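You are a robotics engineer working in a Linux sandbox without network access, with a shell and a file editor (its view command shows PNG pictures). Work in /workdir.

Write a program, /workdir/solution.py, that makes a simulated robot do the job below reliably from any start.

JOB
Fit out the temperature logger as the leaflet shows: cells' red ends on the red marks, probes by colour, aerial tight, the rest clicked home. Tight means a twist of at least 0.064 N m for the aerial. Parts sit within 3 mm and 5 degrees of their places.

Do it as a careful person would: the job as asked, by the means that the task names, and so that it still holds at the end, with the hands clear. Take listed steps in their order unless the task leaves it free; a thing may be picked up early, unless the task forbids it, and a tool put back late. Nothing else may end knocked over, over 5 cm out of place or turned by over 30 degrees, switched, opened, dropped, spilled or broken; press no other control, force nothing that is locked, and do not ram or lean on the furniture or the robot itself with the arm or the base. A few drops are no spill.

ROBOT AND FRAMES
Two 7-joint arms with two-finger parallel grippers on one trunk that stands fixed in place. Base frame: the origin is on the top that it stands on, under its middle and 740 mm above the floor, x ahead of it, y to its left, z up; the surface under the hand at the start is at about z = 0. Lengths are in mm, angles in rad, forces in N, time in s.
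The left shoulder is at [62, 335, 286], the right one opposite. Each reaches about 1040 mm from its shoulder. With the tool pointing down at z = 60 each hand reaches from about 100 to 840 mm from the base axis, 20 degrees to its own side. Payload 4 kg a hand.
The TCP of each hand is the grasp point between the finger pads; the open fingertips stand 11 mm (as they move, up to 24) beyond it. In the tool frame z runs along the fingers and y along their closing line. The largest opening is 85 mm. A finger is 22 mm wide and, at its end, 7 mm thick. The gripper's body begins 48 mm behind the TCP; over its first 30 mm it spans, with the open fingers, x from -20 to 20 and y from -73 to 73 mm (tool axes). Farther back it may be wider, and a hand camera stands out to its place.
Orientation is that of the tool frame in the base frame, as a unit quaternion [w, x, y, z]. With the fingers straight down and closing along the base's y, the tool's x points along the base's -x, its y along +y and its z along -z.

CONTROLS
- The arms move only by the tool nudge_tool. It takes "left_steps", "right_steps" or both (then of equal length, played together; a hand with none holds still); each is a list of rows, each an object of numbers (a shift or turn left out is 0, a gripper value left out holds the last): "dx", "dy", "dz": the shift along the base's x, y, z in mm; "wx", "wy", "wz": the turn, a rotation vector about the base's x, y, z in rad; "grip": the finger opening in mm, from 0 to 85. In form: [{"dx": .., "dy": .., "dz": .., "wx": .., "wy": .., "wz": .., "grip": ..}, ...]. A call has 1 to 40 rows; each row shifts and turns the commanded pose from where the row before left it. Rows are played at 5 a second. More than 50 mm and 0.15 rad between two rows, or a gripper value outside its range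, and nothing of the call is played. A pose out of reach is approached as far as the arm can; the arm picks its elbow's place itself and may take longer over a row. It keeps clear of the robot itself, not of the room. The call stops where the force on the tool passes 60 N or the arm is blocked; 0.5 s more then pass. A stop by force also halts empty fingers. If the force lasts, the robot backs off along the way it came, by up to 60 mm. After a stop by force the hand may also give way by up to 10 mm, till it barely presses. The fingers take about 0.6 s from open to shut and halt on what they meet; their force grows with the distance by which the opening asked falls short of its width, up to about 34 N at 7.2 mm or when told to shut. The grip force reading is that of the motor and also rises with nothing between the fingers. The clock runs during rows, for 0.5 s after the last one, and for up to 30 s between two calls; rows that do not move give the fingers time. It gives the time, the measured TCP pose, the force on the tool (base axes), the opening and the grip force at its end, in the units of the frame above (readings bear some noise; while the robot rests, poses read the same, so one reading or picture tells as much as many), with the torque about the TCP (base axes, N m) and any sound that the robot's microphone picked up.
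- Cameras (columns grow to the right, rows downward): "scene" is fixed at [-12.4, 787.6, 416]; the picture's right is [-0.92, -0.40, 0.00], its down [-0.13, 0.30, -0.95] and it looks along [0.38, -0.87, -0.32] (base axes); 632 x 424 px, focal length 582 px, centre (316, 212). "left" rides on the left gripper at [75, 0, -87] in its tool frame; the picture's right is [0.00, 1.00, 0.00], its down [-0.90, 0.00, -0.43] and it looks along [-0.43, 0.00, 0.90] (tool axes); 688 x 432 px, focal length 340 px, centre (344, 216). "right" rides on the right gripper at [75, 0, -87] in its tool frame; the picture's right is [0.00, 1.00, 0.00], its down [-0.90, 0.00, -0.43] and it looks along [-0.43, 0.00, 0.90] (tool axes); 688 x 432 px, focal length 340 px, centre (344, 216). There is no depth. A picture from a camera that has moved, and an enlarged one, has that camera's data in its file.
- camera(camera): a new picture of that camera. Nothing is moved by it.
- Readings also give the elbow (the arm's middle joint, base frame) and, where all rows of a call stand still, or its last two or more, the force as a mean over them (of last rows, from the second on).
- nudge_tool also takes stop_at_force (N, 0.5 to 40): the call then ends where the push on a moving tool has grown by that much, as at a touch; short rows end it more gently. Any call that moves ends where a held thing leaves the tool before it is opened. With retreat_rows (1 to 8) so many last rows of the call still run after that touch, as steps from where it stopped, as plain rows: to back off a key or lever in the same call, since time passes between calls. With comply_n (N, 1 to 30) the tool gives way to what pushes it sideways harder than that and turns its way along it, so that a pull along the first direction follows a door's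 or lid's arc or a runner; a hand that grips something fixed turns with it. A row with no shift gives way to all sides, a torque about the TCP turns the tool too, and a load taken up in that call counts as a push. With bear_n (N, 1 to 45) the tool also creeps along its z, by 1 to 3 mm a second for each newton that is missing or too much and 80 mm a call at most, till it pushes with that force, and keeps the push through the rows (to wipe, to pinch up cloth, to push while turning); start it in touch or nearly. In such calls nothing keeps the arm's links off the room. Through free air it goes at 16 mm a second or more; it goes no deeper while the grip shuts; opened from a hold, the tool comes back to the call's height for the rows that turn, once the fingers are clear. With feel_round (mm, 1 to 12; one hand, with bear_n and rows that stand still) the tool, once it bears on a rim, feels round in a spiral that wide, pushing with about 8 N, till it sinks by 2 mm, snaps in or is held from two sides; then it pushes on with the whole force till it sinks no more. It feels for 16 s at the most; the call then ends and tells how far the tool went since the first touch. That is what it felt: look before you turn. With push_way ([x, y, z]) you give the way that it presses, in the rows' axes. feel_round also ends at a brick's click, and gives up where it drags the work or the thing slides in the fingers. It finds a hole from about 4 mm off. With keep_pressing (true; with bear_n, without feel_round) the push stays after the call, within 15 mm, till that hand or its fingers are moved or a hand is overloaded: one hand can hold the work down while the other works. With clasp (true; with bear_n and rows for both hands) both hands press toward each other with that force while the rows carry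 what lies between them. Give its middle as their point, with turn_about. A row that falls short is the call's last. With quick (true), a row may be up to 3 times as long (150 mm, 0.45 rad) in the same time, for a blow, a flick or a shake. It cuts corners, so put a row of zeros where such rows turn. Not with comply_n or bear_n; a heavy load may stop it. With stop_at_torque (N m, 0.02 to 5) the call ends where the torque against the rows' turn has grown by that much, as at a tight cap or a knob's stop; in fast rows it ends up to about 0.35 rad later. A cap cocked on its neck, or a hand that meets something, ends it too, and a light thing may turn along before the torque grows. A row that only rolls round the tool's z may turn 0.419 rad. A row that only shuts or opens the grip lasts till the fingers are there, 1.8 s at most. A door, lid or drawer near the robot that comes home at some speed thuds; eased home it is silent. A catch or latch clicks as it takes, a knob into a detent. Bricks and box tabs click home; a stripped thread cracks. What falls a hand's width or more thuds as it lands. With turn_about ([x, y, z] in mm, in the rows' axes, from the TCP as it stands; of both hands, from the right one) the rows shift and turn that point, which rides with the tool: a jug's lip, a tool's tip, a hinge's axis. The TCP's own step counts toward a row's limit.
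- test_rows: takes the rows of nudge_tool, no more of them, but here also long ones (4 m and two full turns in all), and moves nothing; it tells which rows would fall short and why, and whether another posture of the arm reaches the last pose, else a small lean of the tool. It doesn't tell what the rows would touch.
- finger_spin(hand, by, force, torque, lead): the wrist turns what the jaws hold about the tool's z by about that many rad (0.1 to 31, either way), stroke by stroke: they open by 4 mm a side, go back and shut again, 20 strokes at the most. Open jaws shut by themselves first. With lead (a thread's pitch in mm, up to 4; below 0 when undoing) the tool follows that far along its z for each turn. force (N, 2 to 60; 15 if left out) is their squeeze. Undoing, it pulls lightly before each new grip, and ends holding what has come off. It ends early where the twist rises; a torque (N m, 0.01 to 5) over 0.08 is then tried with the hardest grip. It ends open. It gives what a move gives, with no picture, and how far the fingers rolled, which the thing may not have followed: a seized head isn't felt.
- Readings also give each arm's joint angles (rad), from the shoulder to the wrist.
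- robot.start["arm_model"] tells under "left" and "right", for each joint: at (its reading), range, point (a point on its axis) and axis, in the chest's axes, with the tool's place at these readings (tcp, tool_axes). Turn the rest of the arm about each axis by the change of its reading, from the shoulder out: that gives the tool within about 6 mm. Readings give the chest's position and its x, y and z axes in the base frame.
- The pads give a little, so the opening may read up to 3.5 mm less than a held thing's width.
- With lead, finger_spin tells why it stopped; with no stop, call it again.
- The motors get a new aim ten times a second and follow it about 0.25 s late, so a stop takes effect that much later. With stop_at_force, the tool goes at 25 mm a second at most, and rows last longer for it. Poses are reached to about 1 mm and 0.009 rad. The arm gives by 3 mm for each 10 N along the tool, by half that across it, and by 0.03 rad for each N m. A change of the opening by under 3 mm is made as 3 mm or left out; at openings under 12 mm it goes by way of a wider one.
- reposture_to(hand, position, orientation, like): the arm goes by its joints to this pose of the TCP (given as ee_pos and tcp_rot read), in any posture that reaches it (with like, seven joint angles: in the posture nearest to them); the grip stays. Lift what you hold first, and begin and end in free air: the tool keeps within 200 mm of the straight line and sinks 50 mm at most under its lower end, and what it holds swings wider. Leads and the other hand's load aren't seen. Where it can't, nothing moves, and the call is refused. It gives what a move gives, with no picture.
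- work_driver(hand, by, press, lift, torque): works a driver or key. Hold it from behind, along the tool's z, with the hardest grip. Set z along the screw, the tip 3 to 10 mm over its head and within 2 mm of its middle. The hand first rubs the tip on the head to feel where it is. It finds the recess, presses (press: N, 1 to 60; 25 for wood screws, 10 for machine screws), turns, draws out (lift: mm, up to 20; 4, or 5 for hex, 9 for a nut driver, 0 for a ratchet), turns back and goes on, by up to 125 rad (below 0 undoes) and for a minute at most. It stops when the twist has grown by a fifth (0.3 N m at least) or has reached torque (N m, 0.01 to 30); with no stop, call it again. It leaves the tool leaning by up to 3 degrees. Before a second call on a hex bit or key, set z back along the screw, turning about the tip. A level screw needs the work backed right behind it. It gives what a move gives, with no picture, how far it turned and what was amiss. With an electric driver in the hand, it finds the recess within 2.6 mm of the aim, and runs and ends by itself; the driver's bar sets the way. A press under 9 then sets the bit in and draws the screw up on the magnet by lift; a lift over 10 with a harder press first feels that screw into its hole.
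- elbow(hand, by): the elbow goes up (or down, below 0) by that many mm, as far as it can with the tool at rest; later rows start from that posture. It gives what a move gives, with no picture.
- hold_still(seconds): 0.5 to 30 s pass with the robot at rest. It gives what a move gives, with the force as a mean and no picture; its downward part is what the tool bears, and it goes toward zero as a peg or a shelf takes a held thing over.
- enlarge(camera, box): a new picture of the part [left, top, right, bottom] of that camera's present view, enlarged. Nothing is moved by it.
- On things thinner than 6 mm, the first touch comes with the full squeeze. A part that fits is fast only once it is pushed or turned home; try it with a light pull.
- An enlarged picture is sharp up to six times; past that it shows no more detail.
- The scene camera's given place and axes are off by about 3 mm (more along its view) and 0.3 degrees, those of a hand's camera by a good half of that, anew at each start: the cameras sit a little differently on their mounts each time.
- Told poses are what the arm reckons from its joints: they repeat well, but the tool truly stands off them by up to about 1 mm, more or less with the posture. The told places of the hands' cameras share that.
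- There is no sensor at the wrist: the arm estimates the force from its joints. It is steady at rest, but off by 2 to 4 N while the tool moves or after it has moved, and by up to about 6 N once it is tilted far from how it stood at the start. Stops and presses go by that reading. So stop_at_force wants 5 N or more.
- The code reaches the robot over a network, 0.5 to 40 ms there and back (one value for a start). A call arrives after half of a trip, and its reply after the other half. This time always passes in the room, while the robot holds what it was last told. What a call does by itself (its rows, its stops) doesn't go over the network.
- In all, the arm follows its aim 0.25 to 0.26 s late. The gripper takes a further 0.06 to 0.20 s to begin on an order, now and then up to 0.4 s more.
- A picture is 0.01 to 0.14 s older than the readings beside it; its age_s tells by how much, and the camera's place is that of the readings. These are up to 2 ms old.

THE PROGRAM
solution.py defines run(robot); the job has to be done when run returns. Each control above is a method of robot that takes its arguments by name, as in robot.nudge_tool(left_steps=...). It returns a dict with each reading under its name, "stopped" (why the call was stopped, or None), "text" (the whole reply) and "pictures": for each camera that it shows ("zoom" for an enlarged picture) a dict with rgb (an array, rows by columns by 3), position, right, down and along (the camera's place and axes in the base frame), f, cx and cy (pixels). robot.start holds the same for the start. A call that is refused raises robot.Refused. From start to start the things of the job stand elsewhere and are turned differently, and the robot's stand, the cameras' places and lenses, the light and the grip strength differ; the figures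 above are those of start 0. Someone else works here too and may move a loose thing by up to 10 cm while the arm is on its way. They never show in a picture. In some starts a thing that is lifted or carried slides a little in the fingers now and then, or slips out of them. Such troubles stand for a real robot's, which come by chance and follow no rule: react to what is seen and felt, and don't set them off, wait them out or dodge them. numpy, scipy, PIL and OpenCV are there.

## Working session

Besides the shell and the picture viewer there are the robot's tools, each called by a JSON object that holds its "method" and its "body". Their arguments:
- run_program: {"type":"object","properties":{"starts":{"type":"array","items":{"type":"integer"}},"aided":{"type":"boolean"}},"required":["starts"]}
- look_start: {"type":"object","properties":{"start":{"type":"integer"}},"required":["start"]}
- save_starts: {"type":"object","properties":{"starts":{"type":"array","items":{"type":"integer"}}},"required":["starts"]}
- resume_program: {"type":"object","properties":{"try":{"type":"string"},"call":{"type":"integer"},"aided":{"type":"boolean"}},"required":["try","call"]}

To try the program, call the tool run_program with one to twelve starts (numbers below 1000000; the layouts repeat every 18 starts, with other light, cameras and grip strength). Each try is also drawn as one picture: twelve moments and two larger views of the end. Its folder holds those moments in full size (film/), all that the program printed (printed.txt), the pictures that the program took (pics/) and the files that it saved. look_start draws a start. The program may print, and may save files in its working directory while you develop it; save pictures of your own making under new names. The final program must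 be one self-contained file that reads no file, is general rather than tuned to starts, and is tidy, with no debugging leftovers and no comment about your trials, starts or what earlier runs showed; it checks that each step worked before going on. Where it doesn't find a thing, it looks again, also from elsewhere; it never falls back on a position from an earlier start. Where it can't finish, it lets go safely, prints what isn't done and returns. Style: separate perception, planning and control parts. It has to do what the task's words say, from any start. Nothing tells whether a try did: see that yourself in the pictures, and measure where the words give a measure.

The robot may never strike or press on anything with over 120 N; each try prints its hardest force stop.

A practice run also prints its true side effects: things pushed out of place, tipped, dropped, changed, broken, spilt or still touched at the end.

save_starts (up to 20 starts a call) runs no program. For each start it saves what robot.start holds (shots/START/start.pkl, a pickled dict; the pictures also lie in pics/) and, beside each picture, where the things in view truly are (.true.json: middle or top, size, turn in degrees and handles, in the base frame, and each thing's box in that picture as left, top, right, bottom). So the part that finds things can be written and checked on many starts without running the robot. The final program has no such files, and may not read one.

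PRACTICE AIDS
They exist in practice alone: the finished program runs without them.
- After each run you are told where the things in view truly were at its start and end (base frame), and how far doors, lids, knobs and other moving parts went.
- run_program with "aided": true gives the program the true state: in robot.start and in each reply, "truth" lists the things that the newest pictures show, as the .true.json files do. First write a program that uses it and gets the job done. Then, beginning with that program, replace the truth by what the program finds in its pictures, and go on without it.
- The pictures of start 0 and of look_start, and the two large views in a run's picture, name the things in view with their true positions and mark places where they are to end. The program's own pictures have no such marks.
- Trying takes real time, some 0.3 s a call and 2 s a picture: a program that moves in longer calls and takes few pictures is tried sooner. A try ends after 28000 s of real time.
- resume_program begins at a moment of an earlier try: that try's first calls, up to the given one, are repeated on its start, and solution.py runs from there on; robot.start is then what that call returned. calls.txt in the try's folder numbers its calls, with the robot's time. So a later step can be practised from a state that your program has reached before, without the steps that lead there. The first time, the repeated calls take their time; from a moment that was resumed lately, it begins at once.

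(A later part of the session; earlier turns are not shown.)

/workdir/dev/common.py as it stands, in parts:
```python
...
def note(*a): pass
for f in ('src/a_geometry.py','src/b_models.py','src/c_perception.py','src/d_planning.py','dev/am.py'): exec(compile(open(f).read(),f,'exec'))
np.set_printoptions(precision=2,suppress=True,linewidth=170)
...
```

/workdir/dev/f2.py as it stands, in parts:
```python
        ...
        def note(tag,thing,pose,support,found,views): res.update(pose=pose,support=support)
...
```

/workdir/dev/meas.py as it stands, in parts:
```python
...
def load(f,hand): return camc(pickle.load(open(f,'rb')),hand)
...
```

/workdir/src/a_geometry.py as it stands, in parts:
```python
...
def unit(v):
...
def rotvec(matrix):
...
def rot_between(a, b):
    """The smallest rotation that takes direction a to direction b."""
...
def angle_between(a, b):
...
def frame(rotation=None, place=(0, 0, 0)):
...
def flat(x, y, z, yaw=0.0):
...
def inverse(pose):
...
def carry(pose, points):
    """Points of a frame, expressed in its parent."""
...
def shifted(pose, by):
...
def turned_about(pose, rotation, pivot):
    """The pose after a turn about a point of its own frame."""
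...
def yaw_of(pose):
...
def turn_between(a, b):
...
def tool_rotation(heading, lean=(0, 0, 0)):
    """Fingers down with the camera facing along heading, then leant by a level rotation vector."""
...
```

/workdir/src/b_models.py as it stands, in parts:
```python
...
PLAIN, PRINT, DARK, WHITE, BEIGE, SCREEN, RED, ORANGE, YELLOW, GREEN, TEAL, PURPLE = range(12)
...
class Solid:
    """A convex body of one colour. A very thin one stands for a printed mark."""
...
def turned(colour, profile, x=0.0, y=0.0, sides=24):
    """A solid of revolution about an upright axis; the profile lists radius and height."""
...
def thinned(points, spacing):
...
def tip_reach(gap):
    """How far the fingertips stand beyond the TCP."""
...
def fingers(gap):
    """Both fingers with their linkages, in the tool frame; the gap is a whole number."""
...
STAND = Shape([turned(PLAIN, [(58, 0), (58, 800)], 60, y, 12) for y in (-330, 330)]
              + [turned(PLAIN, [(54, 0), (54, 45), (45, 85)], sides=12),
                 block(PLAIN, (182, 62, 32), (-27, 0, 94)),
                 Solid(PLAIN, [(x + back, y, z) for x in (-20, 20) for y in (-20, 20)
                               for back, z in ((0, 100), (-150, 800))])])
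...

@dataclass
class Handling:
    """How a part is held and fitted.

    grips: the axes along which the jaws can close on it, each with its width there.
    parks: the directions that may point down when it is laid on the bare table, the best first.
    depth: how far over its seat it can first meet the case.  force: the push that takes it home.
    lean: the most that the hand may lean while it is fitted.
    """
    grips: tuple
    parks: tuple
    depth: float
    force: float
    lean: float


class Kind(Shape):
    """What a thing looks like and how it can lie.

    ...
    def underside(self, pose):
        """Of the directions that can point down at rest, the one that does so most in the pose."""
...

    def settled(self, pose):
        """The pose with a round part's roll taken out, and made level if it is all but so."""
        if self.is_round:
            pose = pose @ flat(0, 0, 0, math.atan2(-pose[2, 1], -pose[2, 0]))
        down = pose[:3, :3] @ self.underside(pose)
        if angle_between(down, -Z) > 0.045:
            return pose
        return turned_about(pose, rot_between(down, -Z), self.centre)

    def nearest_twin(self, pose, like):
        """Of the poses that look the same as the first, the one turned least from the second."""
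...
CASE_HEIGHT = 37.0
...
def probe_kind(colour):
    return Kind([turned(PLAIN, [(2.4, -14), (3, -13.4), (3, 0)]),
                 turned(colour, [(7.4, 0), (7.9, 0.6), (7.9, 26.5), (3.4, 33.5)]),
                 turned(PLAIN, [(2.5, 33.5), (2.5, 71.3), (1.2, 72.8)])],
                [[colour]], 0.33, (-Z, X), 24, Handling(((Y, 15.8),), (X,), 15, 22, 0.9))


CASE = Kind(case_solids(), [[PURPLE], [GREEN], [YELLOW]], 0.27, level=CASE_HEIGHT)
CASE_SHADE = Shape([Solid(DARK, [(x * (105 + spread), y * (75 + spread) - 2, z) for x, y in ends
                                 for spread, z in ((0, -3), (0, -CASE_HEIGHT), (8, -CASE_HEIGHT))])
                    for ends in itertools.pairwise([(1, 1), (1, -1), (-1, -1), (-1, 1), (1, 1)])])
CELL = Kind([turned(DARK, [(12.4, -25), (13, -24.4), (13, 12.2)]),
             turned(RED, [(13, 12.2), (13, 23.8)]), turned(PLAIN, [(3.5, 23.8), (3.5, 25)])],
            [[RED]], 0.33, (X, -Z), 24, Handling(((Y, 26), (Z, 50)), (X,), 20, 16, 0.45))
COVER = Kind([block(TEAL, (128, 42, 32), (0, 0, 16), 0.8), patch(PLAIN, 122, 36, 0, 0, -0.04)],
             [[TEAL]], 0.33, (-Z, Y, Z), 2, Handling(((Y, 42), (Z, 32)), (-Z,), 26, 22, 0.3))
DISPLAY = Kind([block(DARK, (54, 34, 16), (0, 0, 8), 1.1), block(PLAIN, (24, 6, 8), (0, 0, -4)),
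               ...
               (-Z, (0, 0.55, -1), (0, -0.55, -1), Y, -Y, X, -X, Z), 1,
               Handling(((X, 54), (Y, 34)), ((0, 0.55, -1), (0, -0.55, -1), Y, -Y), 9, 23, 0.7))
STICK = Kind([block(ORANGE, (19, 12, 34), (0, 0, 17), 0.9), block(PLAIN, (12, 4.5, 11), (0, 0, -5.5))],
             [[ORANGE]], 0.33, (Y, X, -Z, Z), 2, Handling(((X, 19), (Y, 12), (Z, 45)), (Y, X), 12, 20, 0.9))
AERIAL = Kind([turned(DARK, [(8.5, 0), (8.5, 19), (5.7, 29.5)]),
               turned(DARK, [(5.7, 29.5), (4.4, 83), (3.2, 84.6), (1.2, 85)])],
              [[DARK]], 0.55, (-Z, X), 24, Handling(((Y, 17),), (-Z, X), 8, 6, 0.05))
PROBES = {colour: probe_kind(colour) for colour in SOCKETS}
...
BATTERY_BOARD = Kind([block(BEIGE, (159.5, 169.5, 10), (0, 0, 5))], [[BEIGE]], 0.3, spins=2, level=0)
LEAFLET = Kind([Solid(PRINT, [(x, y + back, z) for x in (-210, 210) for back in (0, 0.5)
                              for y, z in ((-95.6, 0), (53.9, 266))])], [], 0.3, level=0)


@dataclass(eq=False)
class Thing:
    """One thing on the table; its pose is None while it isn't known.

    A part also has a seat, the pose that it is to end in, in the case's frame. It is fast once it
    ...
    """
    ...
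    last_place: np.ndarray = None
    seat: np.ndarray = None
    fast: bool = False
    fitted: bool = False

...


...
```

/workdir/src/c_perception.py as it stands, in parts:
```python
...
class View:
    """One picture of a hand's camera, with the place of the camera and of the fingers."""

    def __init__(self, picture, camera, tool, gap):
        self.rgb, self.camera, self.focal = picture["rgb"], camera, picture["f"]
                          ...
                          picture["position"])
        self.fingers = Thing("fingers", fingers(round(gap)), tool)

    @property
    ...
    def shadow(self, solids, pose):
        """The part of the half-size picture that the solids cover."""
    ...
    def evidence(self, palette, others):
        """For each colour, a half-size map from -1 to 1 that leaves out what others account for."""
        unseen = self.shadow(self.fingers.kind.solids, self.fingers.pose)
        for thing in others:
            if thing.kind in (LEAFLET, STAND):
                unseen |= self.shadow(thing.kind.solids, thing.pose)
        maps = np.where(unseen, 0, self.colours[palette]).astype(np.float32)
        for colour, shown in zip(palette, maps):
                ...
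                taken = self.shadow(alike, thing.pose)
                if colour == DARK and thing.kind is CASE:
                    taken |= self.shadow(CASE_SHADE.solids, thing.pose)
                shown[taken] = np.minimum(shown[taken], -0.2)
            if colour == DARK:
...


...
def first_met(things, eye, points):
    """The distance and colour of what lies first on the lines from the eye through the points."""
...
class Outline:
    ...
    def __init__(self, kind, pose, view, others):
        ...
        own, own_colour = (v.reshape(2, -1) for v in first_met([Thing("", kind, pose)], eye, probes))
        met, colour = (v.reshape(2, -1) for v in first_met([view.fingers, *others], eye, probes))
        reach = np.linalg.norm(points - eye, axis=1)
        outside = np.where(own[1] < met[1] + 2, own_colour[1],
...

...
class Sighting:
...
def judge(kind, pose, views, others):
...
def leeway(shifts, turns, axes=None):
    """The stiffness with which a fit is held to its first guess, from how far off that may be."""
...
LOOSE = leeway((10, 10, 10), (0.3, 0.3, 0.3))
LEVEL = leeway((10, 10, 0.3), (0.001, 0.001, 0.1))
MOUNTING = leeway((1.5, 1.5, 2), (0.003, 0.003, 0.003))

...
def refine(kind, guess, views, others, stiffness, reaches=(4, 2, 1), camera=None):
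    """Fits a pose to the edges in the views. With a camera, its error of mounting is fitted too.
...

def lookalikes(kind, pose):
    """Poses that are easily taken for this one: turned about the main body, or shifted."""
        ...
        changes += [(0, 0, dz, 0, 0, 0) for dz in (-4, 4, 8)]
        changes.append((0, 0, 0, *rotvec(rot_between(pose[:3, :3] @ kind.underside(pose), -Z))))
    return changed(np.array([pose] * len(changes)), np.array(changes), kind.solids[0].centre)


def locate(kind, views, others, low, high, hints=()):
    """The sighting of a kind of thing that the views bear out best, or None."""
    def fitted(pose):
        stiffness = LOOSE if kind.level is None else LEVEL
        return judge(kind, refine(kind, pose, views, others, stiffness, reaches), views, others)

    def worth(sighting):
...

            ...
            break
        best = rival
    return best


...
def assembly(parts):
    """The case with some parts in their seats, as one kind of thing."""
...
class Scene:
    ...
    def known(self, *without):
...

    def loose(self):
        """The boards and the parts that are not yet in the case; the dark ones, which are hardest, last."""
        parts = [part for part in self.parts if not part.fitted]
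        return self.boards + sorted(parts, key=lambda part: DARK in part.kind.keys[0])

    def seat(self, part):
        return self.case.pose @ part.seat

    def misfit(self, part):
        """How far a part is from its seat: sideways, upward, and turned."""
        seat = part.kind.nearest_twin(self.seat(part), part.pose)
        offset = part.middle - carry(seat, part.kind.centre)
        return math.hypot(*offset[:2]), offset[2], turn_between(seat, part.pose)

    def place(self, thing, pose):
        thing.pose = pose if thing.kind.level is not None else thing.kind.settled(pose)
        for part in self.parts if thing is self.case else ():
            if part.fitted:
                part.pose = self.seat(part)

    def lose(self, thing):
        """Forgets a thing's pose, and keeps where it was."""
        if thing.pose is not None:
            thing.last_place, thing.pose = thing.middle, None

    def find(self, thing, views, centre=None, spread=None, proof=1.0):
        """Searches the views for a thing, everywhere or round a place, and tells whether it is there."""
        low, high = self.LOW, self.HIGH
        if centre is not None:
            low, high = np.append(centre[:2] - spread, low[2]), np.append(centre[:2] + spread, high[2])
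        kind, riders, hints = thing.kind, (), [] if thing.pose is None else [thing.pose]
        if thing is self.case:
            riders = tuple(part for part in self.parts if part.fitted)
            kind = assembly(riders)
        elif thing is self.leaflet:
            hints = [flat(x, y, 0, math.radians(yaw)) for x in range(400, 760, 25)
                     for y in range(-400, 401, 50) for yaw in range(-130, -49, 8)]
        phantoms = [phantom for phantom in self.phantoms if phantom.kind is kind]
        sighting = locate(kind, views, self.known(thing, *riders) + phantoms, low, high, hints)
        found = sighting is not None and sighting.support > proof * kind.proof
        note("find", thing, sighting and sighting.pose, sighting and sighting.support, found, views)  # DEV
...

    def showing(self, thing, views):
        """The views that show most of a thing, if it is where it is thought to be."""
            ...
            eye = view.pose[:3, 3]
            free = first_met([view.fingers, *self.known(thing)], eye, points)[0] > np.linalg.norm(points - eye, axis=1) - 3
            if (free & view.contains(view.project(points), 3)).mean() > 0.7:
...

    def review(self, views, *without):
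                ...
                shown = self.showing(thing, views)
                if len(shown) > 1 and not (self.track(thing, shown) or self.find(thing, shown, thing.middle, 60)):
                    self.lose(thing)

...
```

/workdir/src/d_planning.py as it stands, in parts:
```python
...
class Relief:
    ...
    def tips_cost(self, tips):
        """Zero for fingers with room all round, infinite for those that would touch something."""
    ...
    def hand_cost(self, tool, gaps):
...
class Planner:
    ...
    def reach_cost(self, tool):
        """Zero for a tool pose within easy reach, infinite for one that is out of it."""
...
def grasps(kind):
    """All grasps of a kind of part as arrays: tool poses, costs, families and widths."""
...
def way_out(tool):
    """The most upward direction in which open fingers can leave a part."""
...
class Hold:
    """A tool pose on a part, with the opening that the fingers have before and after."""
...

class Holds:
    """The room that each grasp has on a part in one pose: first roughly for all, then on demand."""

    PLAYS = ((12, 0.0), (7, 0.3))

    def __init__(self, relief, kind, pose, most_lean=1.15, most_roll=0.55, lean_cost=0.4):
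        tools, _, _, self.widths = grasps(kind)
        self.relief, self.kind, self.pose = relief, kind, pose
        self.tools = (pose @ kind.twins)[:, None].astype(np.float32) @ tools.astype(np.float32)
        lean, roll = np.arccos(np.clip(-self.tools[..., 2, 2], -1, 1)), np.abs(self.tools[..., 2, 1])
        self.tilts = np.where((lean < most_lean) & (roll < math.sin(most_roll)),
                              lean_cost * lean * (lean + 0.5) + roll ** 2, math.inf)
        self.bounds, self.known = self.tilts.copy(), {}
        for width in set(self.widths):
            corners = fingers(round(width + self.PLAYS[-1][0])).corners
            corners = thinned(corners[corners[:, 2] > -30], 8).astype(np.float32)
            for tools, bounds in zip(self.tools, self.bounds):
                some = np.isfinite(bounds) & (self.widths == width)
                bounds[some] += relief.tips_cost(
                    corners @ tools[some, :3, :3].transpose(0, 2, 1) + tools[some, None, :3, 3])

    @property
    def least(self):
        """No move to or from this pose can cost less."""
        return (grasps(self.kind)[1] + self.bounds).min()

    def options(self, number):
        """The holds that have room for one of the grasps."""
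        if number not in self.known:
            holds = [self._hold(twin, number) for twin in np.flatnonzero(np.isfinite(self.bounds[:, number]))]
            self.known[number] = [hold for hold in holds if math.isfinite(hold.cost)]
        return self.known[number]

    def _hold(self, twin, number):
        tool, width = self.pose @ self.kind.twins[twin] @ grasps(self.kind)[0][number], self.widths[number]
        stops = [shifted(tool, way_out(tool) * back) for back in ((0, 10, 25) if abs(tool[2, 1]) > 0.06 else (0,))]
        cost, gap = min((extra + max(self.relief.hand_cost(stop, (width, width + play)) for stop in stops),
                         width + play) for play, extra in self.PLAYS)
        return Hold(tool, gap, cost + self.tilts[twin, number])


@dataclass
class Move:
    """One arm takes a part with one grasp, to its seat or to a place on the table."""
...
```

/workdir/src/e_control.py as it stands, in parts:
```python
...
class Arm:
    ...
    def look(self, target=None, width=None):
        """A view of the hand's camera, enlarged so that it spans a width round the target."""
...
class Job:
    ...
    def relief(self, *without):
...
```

View /workdir/view/a.jpg

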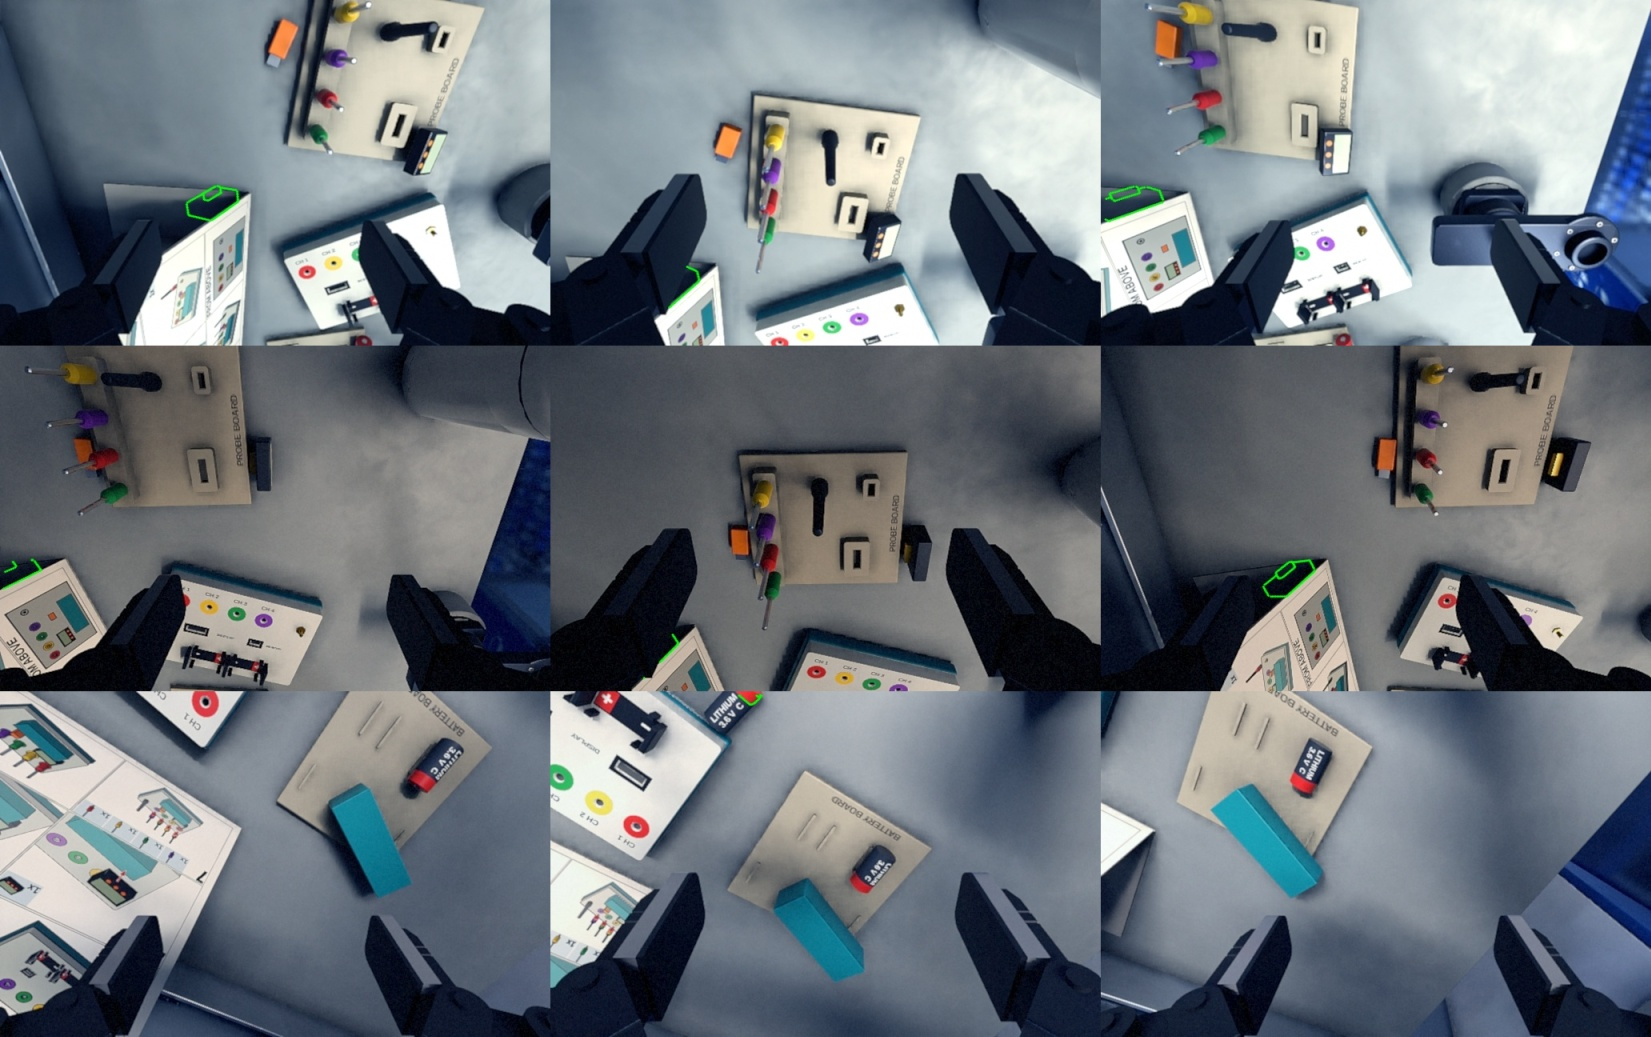

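View /workdir/view/b.jpg

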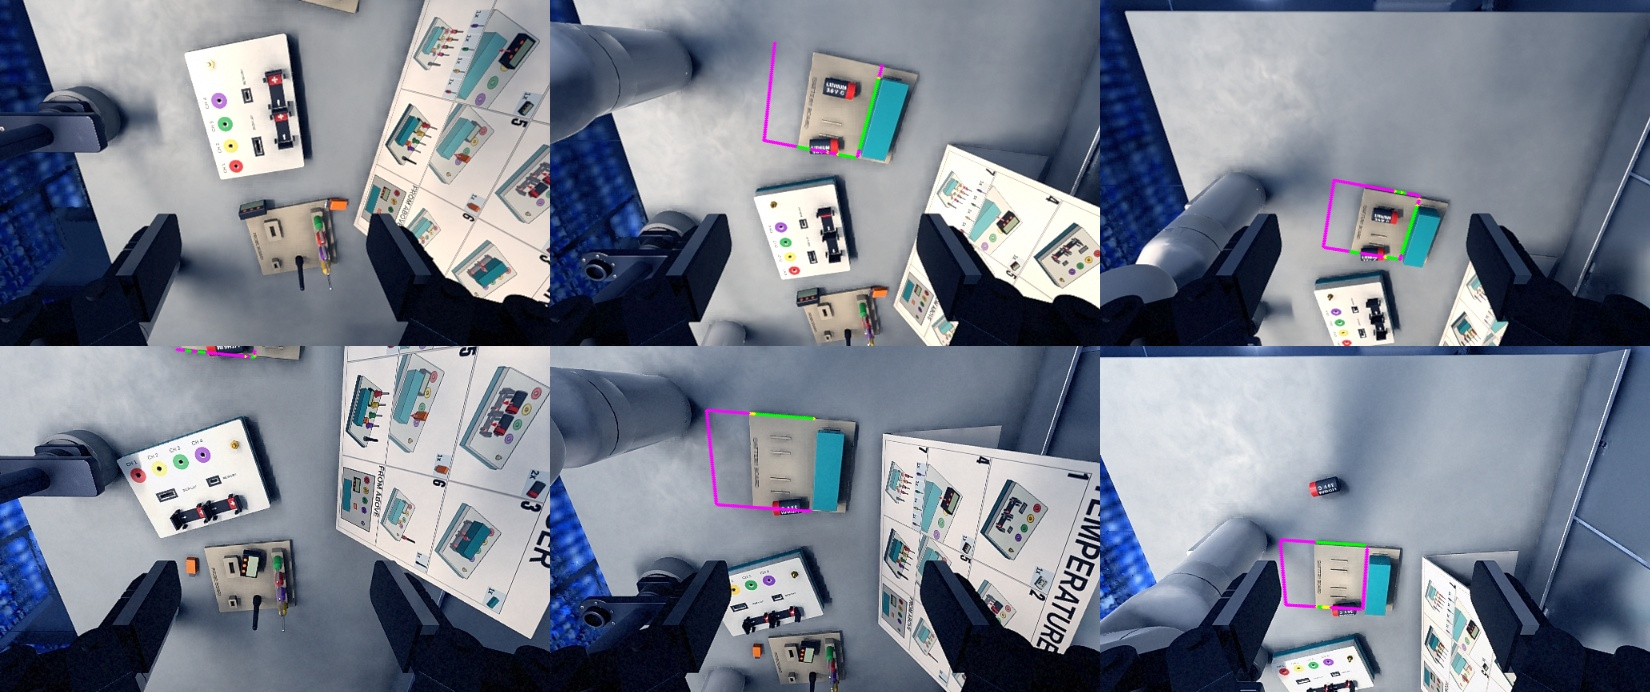

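```bash
cd /workdir && cp -r src src_bak2 && python - <<'EOF'
s=open('src/b_models.py').read()
old=s[s.index("CASE_SHADE = "):s.index("CELL = Kind([turned(DARK")]
s=s.replace(old,"")
s=s.replace('''LEAFLET = Kind(''','''LEAFLET = Kind(''')
s=s.replace('''                              for y, z in ((-95.6, 0), (53.9, 266))])], [], 0.3, level=0)
''','''                              for y, z in ((-95.6, 0), (53.9, 266))])], [], 0.3, level=0)
SHADES = {
    CASE: [Solid(DARK, [(x * (105 + spread), y * (75 + spread) - 2, z) for x, y in ends
                        for spread, z in ((0, -3), (0, -CASE_HEIGHT), (8, -CASE_HEIGHT))])
           for ends in itertools.pairwise([(1, 1), (1, -1), (-1, -1), (-1, 1), (1, 1)])],
    LEAFLET: [Solid(DARK, [(x, y, z) for x in (-215, 215) for y, z in ((-95, 0), (54, 266), (140, 0))])]}
''')
s=s.replace('''    lean: the most that the hand may lean while it is fitted.
    """''','''    lean: the most that the hand may lean while it is fitted.
    top: the point that the fingertips press on, and their opening for that.
    """''')
s=s.replace("    lean: float\n\n\nclass Kind","    lean: float\n    top: tuple\n\n\nclass Kind")
s=s.replace("Handling(((Y, 15.8),), (X,), 15, 22, 0.9))","Handling(((Y, 15.8),), (X,), 15, 22, 0.9, ((0, 0, 31), 9)))")
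s=s.replace("(X,), 20, 16, 0.45))","(X,), 20, 16, 0.45, ((-13, 0, 0), 0)))")
s=s.replace("(-Z,), 26, 22, 0.3))","(-Z,), 26, 22, 0.3, ((0, 0, 32), 0)))")
s=s.replace("9, 23, 0.7))","9, 23, 0.7, ((0, 5, 16), 0)))")
s=s.replace("12, 20, 0.9))","12, 20, 0.9, ((0, 0, 34), 0)))")
s=s.replace("8, 6, 0.05))","8, 6, 0.05, ((0, 0, 15), 28)))")
s=s.replace('''    def settled(self, pose):
        """The pose with a round part's roll taken out, and made level if it is all but so."""
        if self.is_round:
            pose = pose @ flat(0, 0, 0, math.atan2(-pose[2, 1], -pose[2, 0]))
        down = pose[:3, :3] @ self.underside(pose)
        if angle_between(down, -Z) > 0.045:
            return pose
        return turned_about(pose, rot_between(down, -Z), self.centre)
''','''    def unrolled(self, pose):
        """The pose with a round part's roll taken out."""
        if self.is_round:
            return pose @ flat(0, 0, 0, math.atan2(-pose[2, 1], -pose[2, 0]))
        return pose

    def levelled(self, pose):
        """The nearest pose in which the thing could rest on a level top."""
        pose = self.unrolled(pose)
        return turned_about(pose, rot_between(pose[:3, :3] @ self.underside(pose), -Z), self.centre)
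''')
s=s.replace('''    """One thing on the table; its pose is None while it isn't known.
''','''    """One thing on the table; its pose is None while it isn't known, and doubtful if it wants a look.
''')
s=s.replace("    seat: np.ndarray = None\n","    doubtful: bool = True\n    seat: np.ndarray = None\n")
open('src/b_models.py','w').write(s)

s=open('src/c_perception.py').read()
s=s.replace('''                if colour == DARK and thing.kind is CASE:
                    taken |= self.shadow(CASE_SHADE.solids, thing.pose)
''','''                if colour == DARK and thing.kind in SHADES:
                    taken |= self.shadow(SHADES[thing.kind], thing.pose)
''')
s=s.replace('''    """One picture of a hand's camera, with the place of the camera and of the fingers."""

    def __init__(self, picture, camera, tool, gap):''','''    """One picture of a hand's camera, with the place of the camera, the fingers and their load."""

    def __init__(self, picture, camera, tool, gap, held=None):''')
s=s.replace('''        self.fingers = Thing("fingers", fingers(round(gap)), tool)
''','''        self.tool = tool
        self.hand = [Thing("fingers", fingers(round(gap)), tool)] + ([held] if held else [])
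''')
s=s.replace('''        unseen = self.shadow(self.fingers.kind.solids, self.fingers.pose)
        for thing in others:
            if thing.kind in (LEAFLET, STAND):
                unseen |= self.shadow(thing.kind.solids, thing.pose)
''','''        screens = self.hand + [thing for thing in others if thing.kind in (LEAFLET, STAND)]
        unseen = np.any([self.shadow(thing.kind.solids, thing.pose) for thing in screens], axis=0)
''')
s=s.replace('''        met, colour = (v.reshape(2, -1) for v in first_met([view.fingers, *others], eye, probes))
''','''        others = [thing for thing in view.hand if thing.kind is not kind] + others
        met, colour = (v.reshape(2, -1) for v in first_met(others, eye, probes))
''')
s=s.replace("first_met([view.fingers, *self.known(thing)], eye, points)","first_met(view.hand + self.known(thing), eye, points)")
s=s.replace('''        changes.append((0, 0, 0, *rotvec(rot_between(pose[:3, :3] @ kind.underside(pose), -Z))))
''','''        changes.append((0, 0, 0, *rotvec(rot_between(pose[:3, :3] @ kind.underside(pose), -Z))))
''')
s=s.replace('''MOUNTING = leeway''','''UPRIGHT = leeway((10, 10, 10), (0.001, 0.001, 0.1))
MOUNTING = leeway''')
s=s.replace('''def lookalikes(kind, pose):''','''def fit(kind, guess, views, others, stiffness, reaches=(4, 2, 1)):
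    return judge(kind, refine(kind, guess, views, others, stiffness, reaches), views, others)


def at_rest(kind, sighting, views, others):
    """The sighting of a part that lies level, if that fits the views about as well."""
    level = kind.levelled(sighting.pose)
    tilt = turn_between(level, kind.unrolled(sighting.pose))
    if kind.level is not None or tilt > 0.25:
        return sighting
    rival = fit(kind, level, views, others, UPRIGHT, (2, 1))
    return rival if tilt < 0.03 or rival.support > 0.93 * sighting.support else sighting


def lookalikes(kind, pose):''')
s=s.replace('''        stiffness = LOOSE if kind.level is None else LEVEL
        return judge(kind, refine(kind, pose, views, others, stiffness, reaches), views, others)
''','''        return fit(kind, pose, views, others, LOOSE if kind.level is None else LEVEL, reaches)
''')
s=s.replace("        best = rival\n    return best\n","        best = rival\n    return at_rest(kind, best, views, others)\n")
i=s.index("    def loose(self):"); j=s.index("    def showing(self")
s=s[:i]+'''    def loose(self):
        """The parts that are not yet in the case, and the boards; the easiest to see come first."""
        things = [part for part in self.parts if not part.fast] + self.boards
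        return sorted(things, key=lambda thing: DARK in thing.kind.keys[0])

    def seat(self, part):
        return self.case.pose @ part.seat

    def misfit(self, part):
        """How far a part is from its seat: sideways, upward, and turned."""
        seat = part.kind.nearest_twin(self.seat(part), part.pose)
        offset = part.middle - carry(seat, part.kind.centre)
        return math.hypot(*offset[:2]), offset[2], turn_between(seat, part.pose)

    def place(self, thing, pose):
        """Notes a thing's pose; what is fast in the case goes with the case."""
        thing.pose = thing.kind.unrolled(pose)
        for part in self.parts if thing is self.case else ():
            if part.fast:
                part.pose = self.seat(part)

    def lose(self, thing):
        """Forgets a thing's pose, and keeps where it was."""
        if thing.pose is not None:
            thing.last_place, thing.pose = thing.middle, None
        thing.doubtful, thing.fast, thing.fitted = True, False, False

    def accept(self, thing, sighting, proof):
        found = sighting is not None and sighting.support > proof * thing.kind.proof
        if found:
            self.place(thing, sighting.pose)
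            thing.doubtful &= sighting.support < 1.2 * thing.kind.proof
        return found

    def find(self, thing, views, centre=None, spread=None, proof=1.0):
        """Searches the views for a thing, everywhere or round a place, and tells whether it is there."""
        low, high = self.LOW, self.HIGH
        if centre is not None:
            low, high = np.append(centre[:2] - spread, low[2]), np.append(centre[:2] + spread, high[2])
        kind, riders, hints = thing.kind, (), [] if thing.pose is None else [thing.pose]
        if thing is self.case:
            riders = tuple(part for part in self.parts if part.fast)
            kind = assembly(riders)
        elif thing is self.leaflet:
            hints = [flat(x, y, 0, math.radians(yaw)) for x in range(400, 760, 25)
                     for y in range(-400, 401, 50) for yaw in range(-130, -49, 8)]
        phantoms = [phantom for phantom in self.phantoms if phantom.kind is kind]
        sighting = locate(kind, views, self.known(thing, *riders) + phantoms, low, high, hints)
        note("find", thing, sighting and sighting.pose, sighting and sighting.support, bool(sighting and sighting.support > proof * kind.proof), views)  # DEV
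        return self.accept(thing, sighting, proof)

    def track(self, thing, views, stiffness=None, proof=1.0):
        """Follows a thing that has moved a few millimetres at the most, and tells whether it is there."""
        kind, others = thing.kind, self.known(thing)
        if stiffness is None:
            sighting = fit(kind, thing.pose, views, others, LOOSE if kind.level is None else LEVEL)
            sighting = at_rest(kind, sighting, views, others)
        else:
            sighting = fit(kind, thing.pose, views, others, stiffness)
        note("track", thing, sighting.pose, sighting.support, sighting.support > proof * kind.proof, views)  # DEV
        return self.accept(thing, sighting, proof)

    def regauge(self, held, views):
        """Measures a part in the fingers, and tells whether it is to be seen there.

        One camera can hardly tell its distance or its turn about the pads, so these are taken to
        be as they were, unless the picture is much better explained by a slip.
        """
        kind, tool, others = held.kind, views[0].tool, self.known()
        sight = unit(held.middle - views[0].pose[:3, 3])
        axes = np.transpose([np.cross(tool[:3, 1], sight), tool[:3, 1], sight])
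        firm = fit(kind, held.pose, views, others, leeway((1, 1, 0.05), (0.002,) * 3, axes), (2.5, 1))
        slid = fit(kind, held.pose, views, others, leeway((6, 1, 3), (0.002, 0.1, 0.002), axes), (8, 3, 1))
        best = slid if slid.support > 1.15 * firm.support + 0.03 else firm
        note("in hand", held, tool, firm, slid, best is slid, views)  # DEV
        if best.support > 0.6 * kind.proof:
            held.pose = best.pose
        return best.support > 0.6 * kind.proof

'''+s[j:]
s=s.replace("(self.track(thing, shown) or self.find(thing, shown, thing.middle, 60))","(self.track(thing, shown) or self.find(thing, shown, thing.middle, 60))")
open('src/c_perception.py','w').write(s)

s=open('src/d_planning.py').read()
i=s.index("class Holds:"); j=s.index("@dataclass\nclass Move:")
s=s[:i]+'''PLAYS = ((12, 0.0), (7, 0.3))


def hold_at(relief, tool, width):
    """The hold with an opening that leaves the fingers room to come and go."""
    backs = (0, 10, 25) if abs(tool[2, 1]) > 0.06 else (0,)
    stops = [shifted(tool, way_out(tool) * back) for back in backs]
    cost, gap = min((extra + max(relief.hand_cost(stop, (width, width + play)) for stop in stops),
                     width + play) for play, extra in PLAYS)
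    return Hold(tool, gap, cost)


class Holds:
    """The room that each grasp has on a part in one pose: first roughly for all, then on demand."""

    def __init__(self, relief, kind, pose, most_lean=1.15, most_roll=0.55, lean_cost=0.4):
        tools, _, _, self.widths = grasps(kind)
        self.relief, self.kind, self.pose = relief, kind, pose
        self.tools = (pose @ kind.twins)[:, None].astype(np.float32) @ tools.astype(np.float32)
        lean, roll = np.arccos(np.clip(-self.tools[..., 2, 2], -1, 1)), np.abs(self.tools[..., 2, 1])
        self.tilts = np.where((lean < most_lean) & (roll < math.sin(most_roll)),
                              lean_cost * lean * (lean + 0.5) + roll ** 2, math.inf)
        self.bounds, self.known = self.tilts.copy(), {}
        for width in set(self.widths):
            corners = fingers(round(width + PLAYS[-1][0])).corners
            corners = thinned(corners[corners[:, 2] > -30], 8).astype(np.float32)
            for tools, bounds in zip(self.tools, self.bounds):
                some = np.isfinite(bounds) & (self.widths == width)
                bounds[some] += relief.tips_cost(
                    corners @ tools[some, :3, :3].transpose(0, 2, 1) + tools[some, None, :3, 3])

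    @property
    def least(self):
        """No move to or from this pose can cost less."""
        return (grasps(self.kind)[1] + self.bounds).min()

    def options(self, number):
        """The holds that have room for one of the grasps."""
        if number not in self.known:
            self.known[number] = []
            for twin in np.flatnonzero(np.isfinite(self.bounds[:, number])):
                tool = self.pose @ self.kind.twins[twin] @ grasps(self.kind)[0][number]
                hold = hold_at(self.relief, tool, self.widths[number])
                hold.cost += self.tilts[twin, number]
                if math.isfinite(hold.cost):
                    self.known[number].append(hold)
        return self.known[number]


'''+s[j:]
s+='''

def best_put(planner, relief, kind, grasp, width, goals, like):
    """The best hold in which a part, as it now lies in the fingers, comes to one of the goals."""
    holds = []
    for goal, twin in itertools.product(goals, kind.twins):
        tool = goal @ twin @ inverse(grasp)
        if angle_between(-Z, tool[:3, 2]) < 1.2 and abs(tool[2, 1]) < 0.2:
            hold = hold_at(relief, tool, width)
            if math.isfinite(hold.cost):
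                hold.cost += planner.reach_cost(tool) + 0.1 * turn_between(tool, like)
                holds.append(hold)
    return min((hold for hold in holds if math.isfinite(hold.cost)), key=lambda hold: hold.cost, default=None)


def best_press(planners, relief, kind, pose):
    """The arm and the hold in which the fingertips stand on top of a part, or None."""
    (point, gap), options = kind.handling.top, []
    for heading in yaw_of(pose) + np.arange(12) * math.tau / 12:
        tool = frame(tool_rotation(heading), carry(pose, point) + Z * tip_reach(gap))
        cost = relief.hand_cost(shifted(tool, -Z * 2), (gap,))
        options += [(planner.side, Hold(tool, gap, cost + planner.reach_cost(tool))) for planner in planners]
    best = min(options, key=lambda option: option[1].cost)
    return best if math.isfinite(best[1].cost) else None
'''
open('src/d_planning.py','w').write(s)
EOF
grep -n "settled\|\.fingers" src/[bcd]*.py dev/*.py
```

```text
dev/log.py:79:        views=[dict(call=v.call, told=v.told, focal=v.focal, centre=v.centre, tool=v.fingers.pose, gap=v.gap, cast=v.camera.cast, error=v.camera.error) for v in views]), _events); _events.flush()
dev/m6.py:9:        sh=v.shadow(v.fingers.kind.solids,v.fingers.pose); hid=cv2.remap(sh.astype(np.uint8),uv/2,None,cv2.INTER_NEAREST)>0
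dev/p2.py:15:            p.pose=p.kind.settled(POSES[n][s])
```

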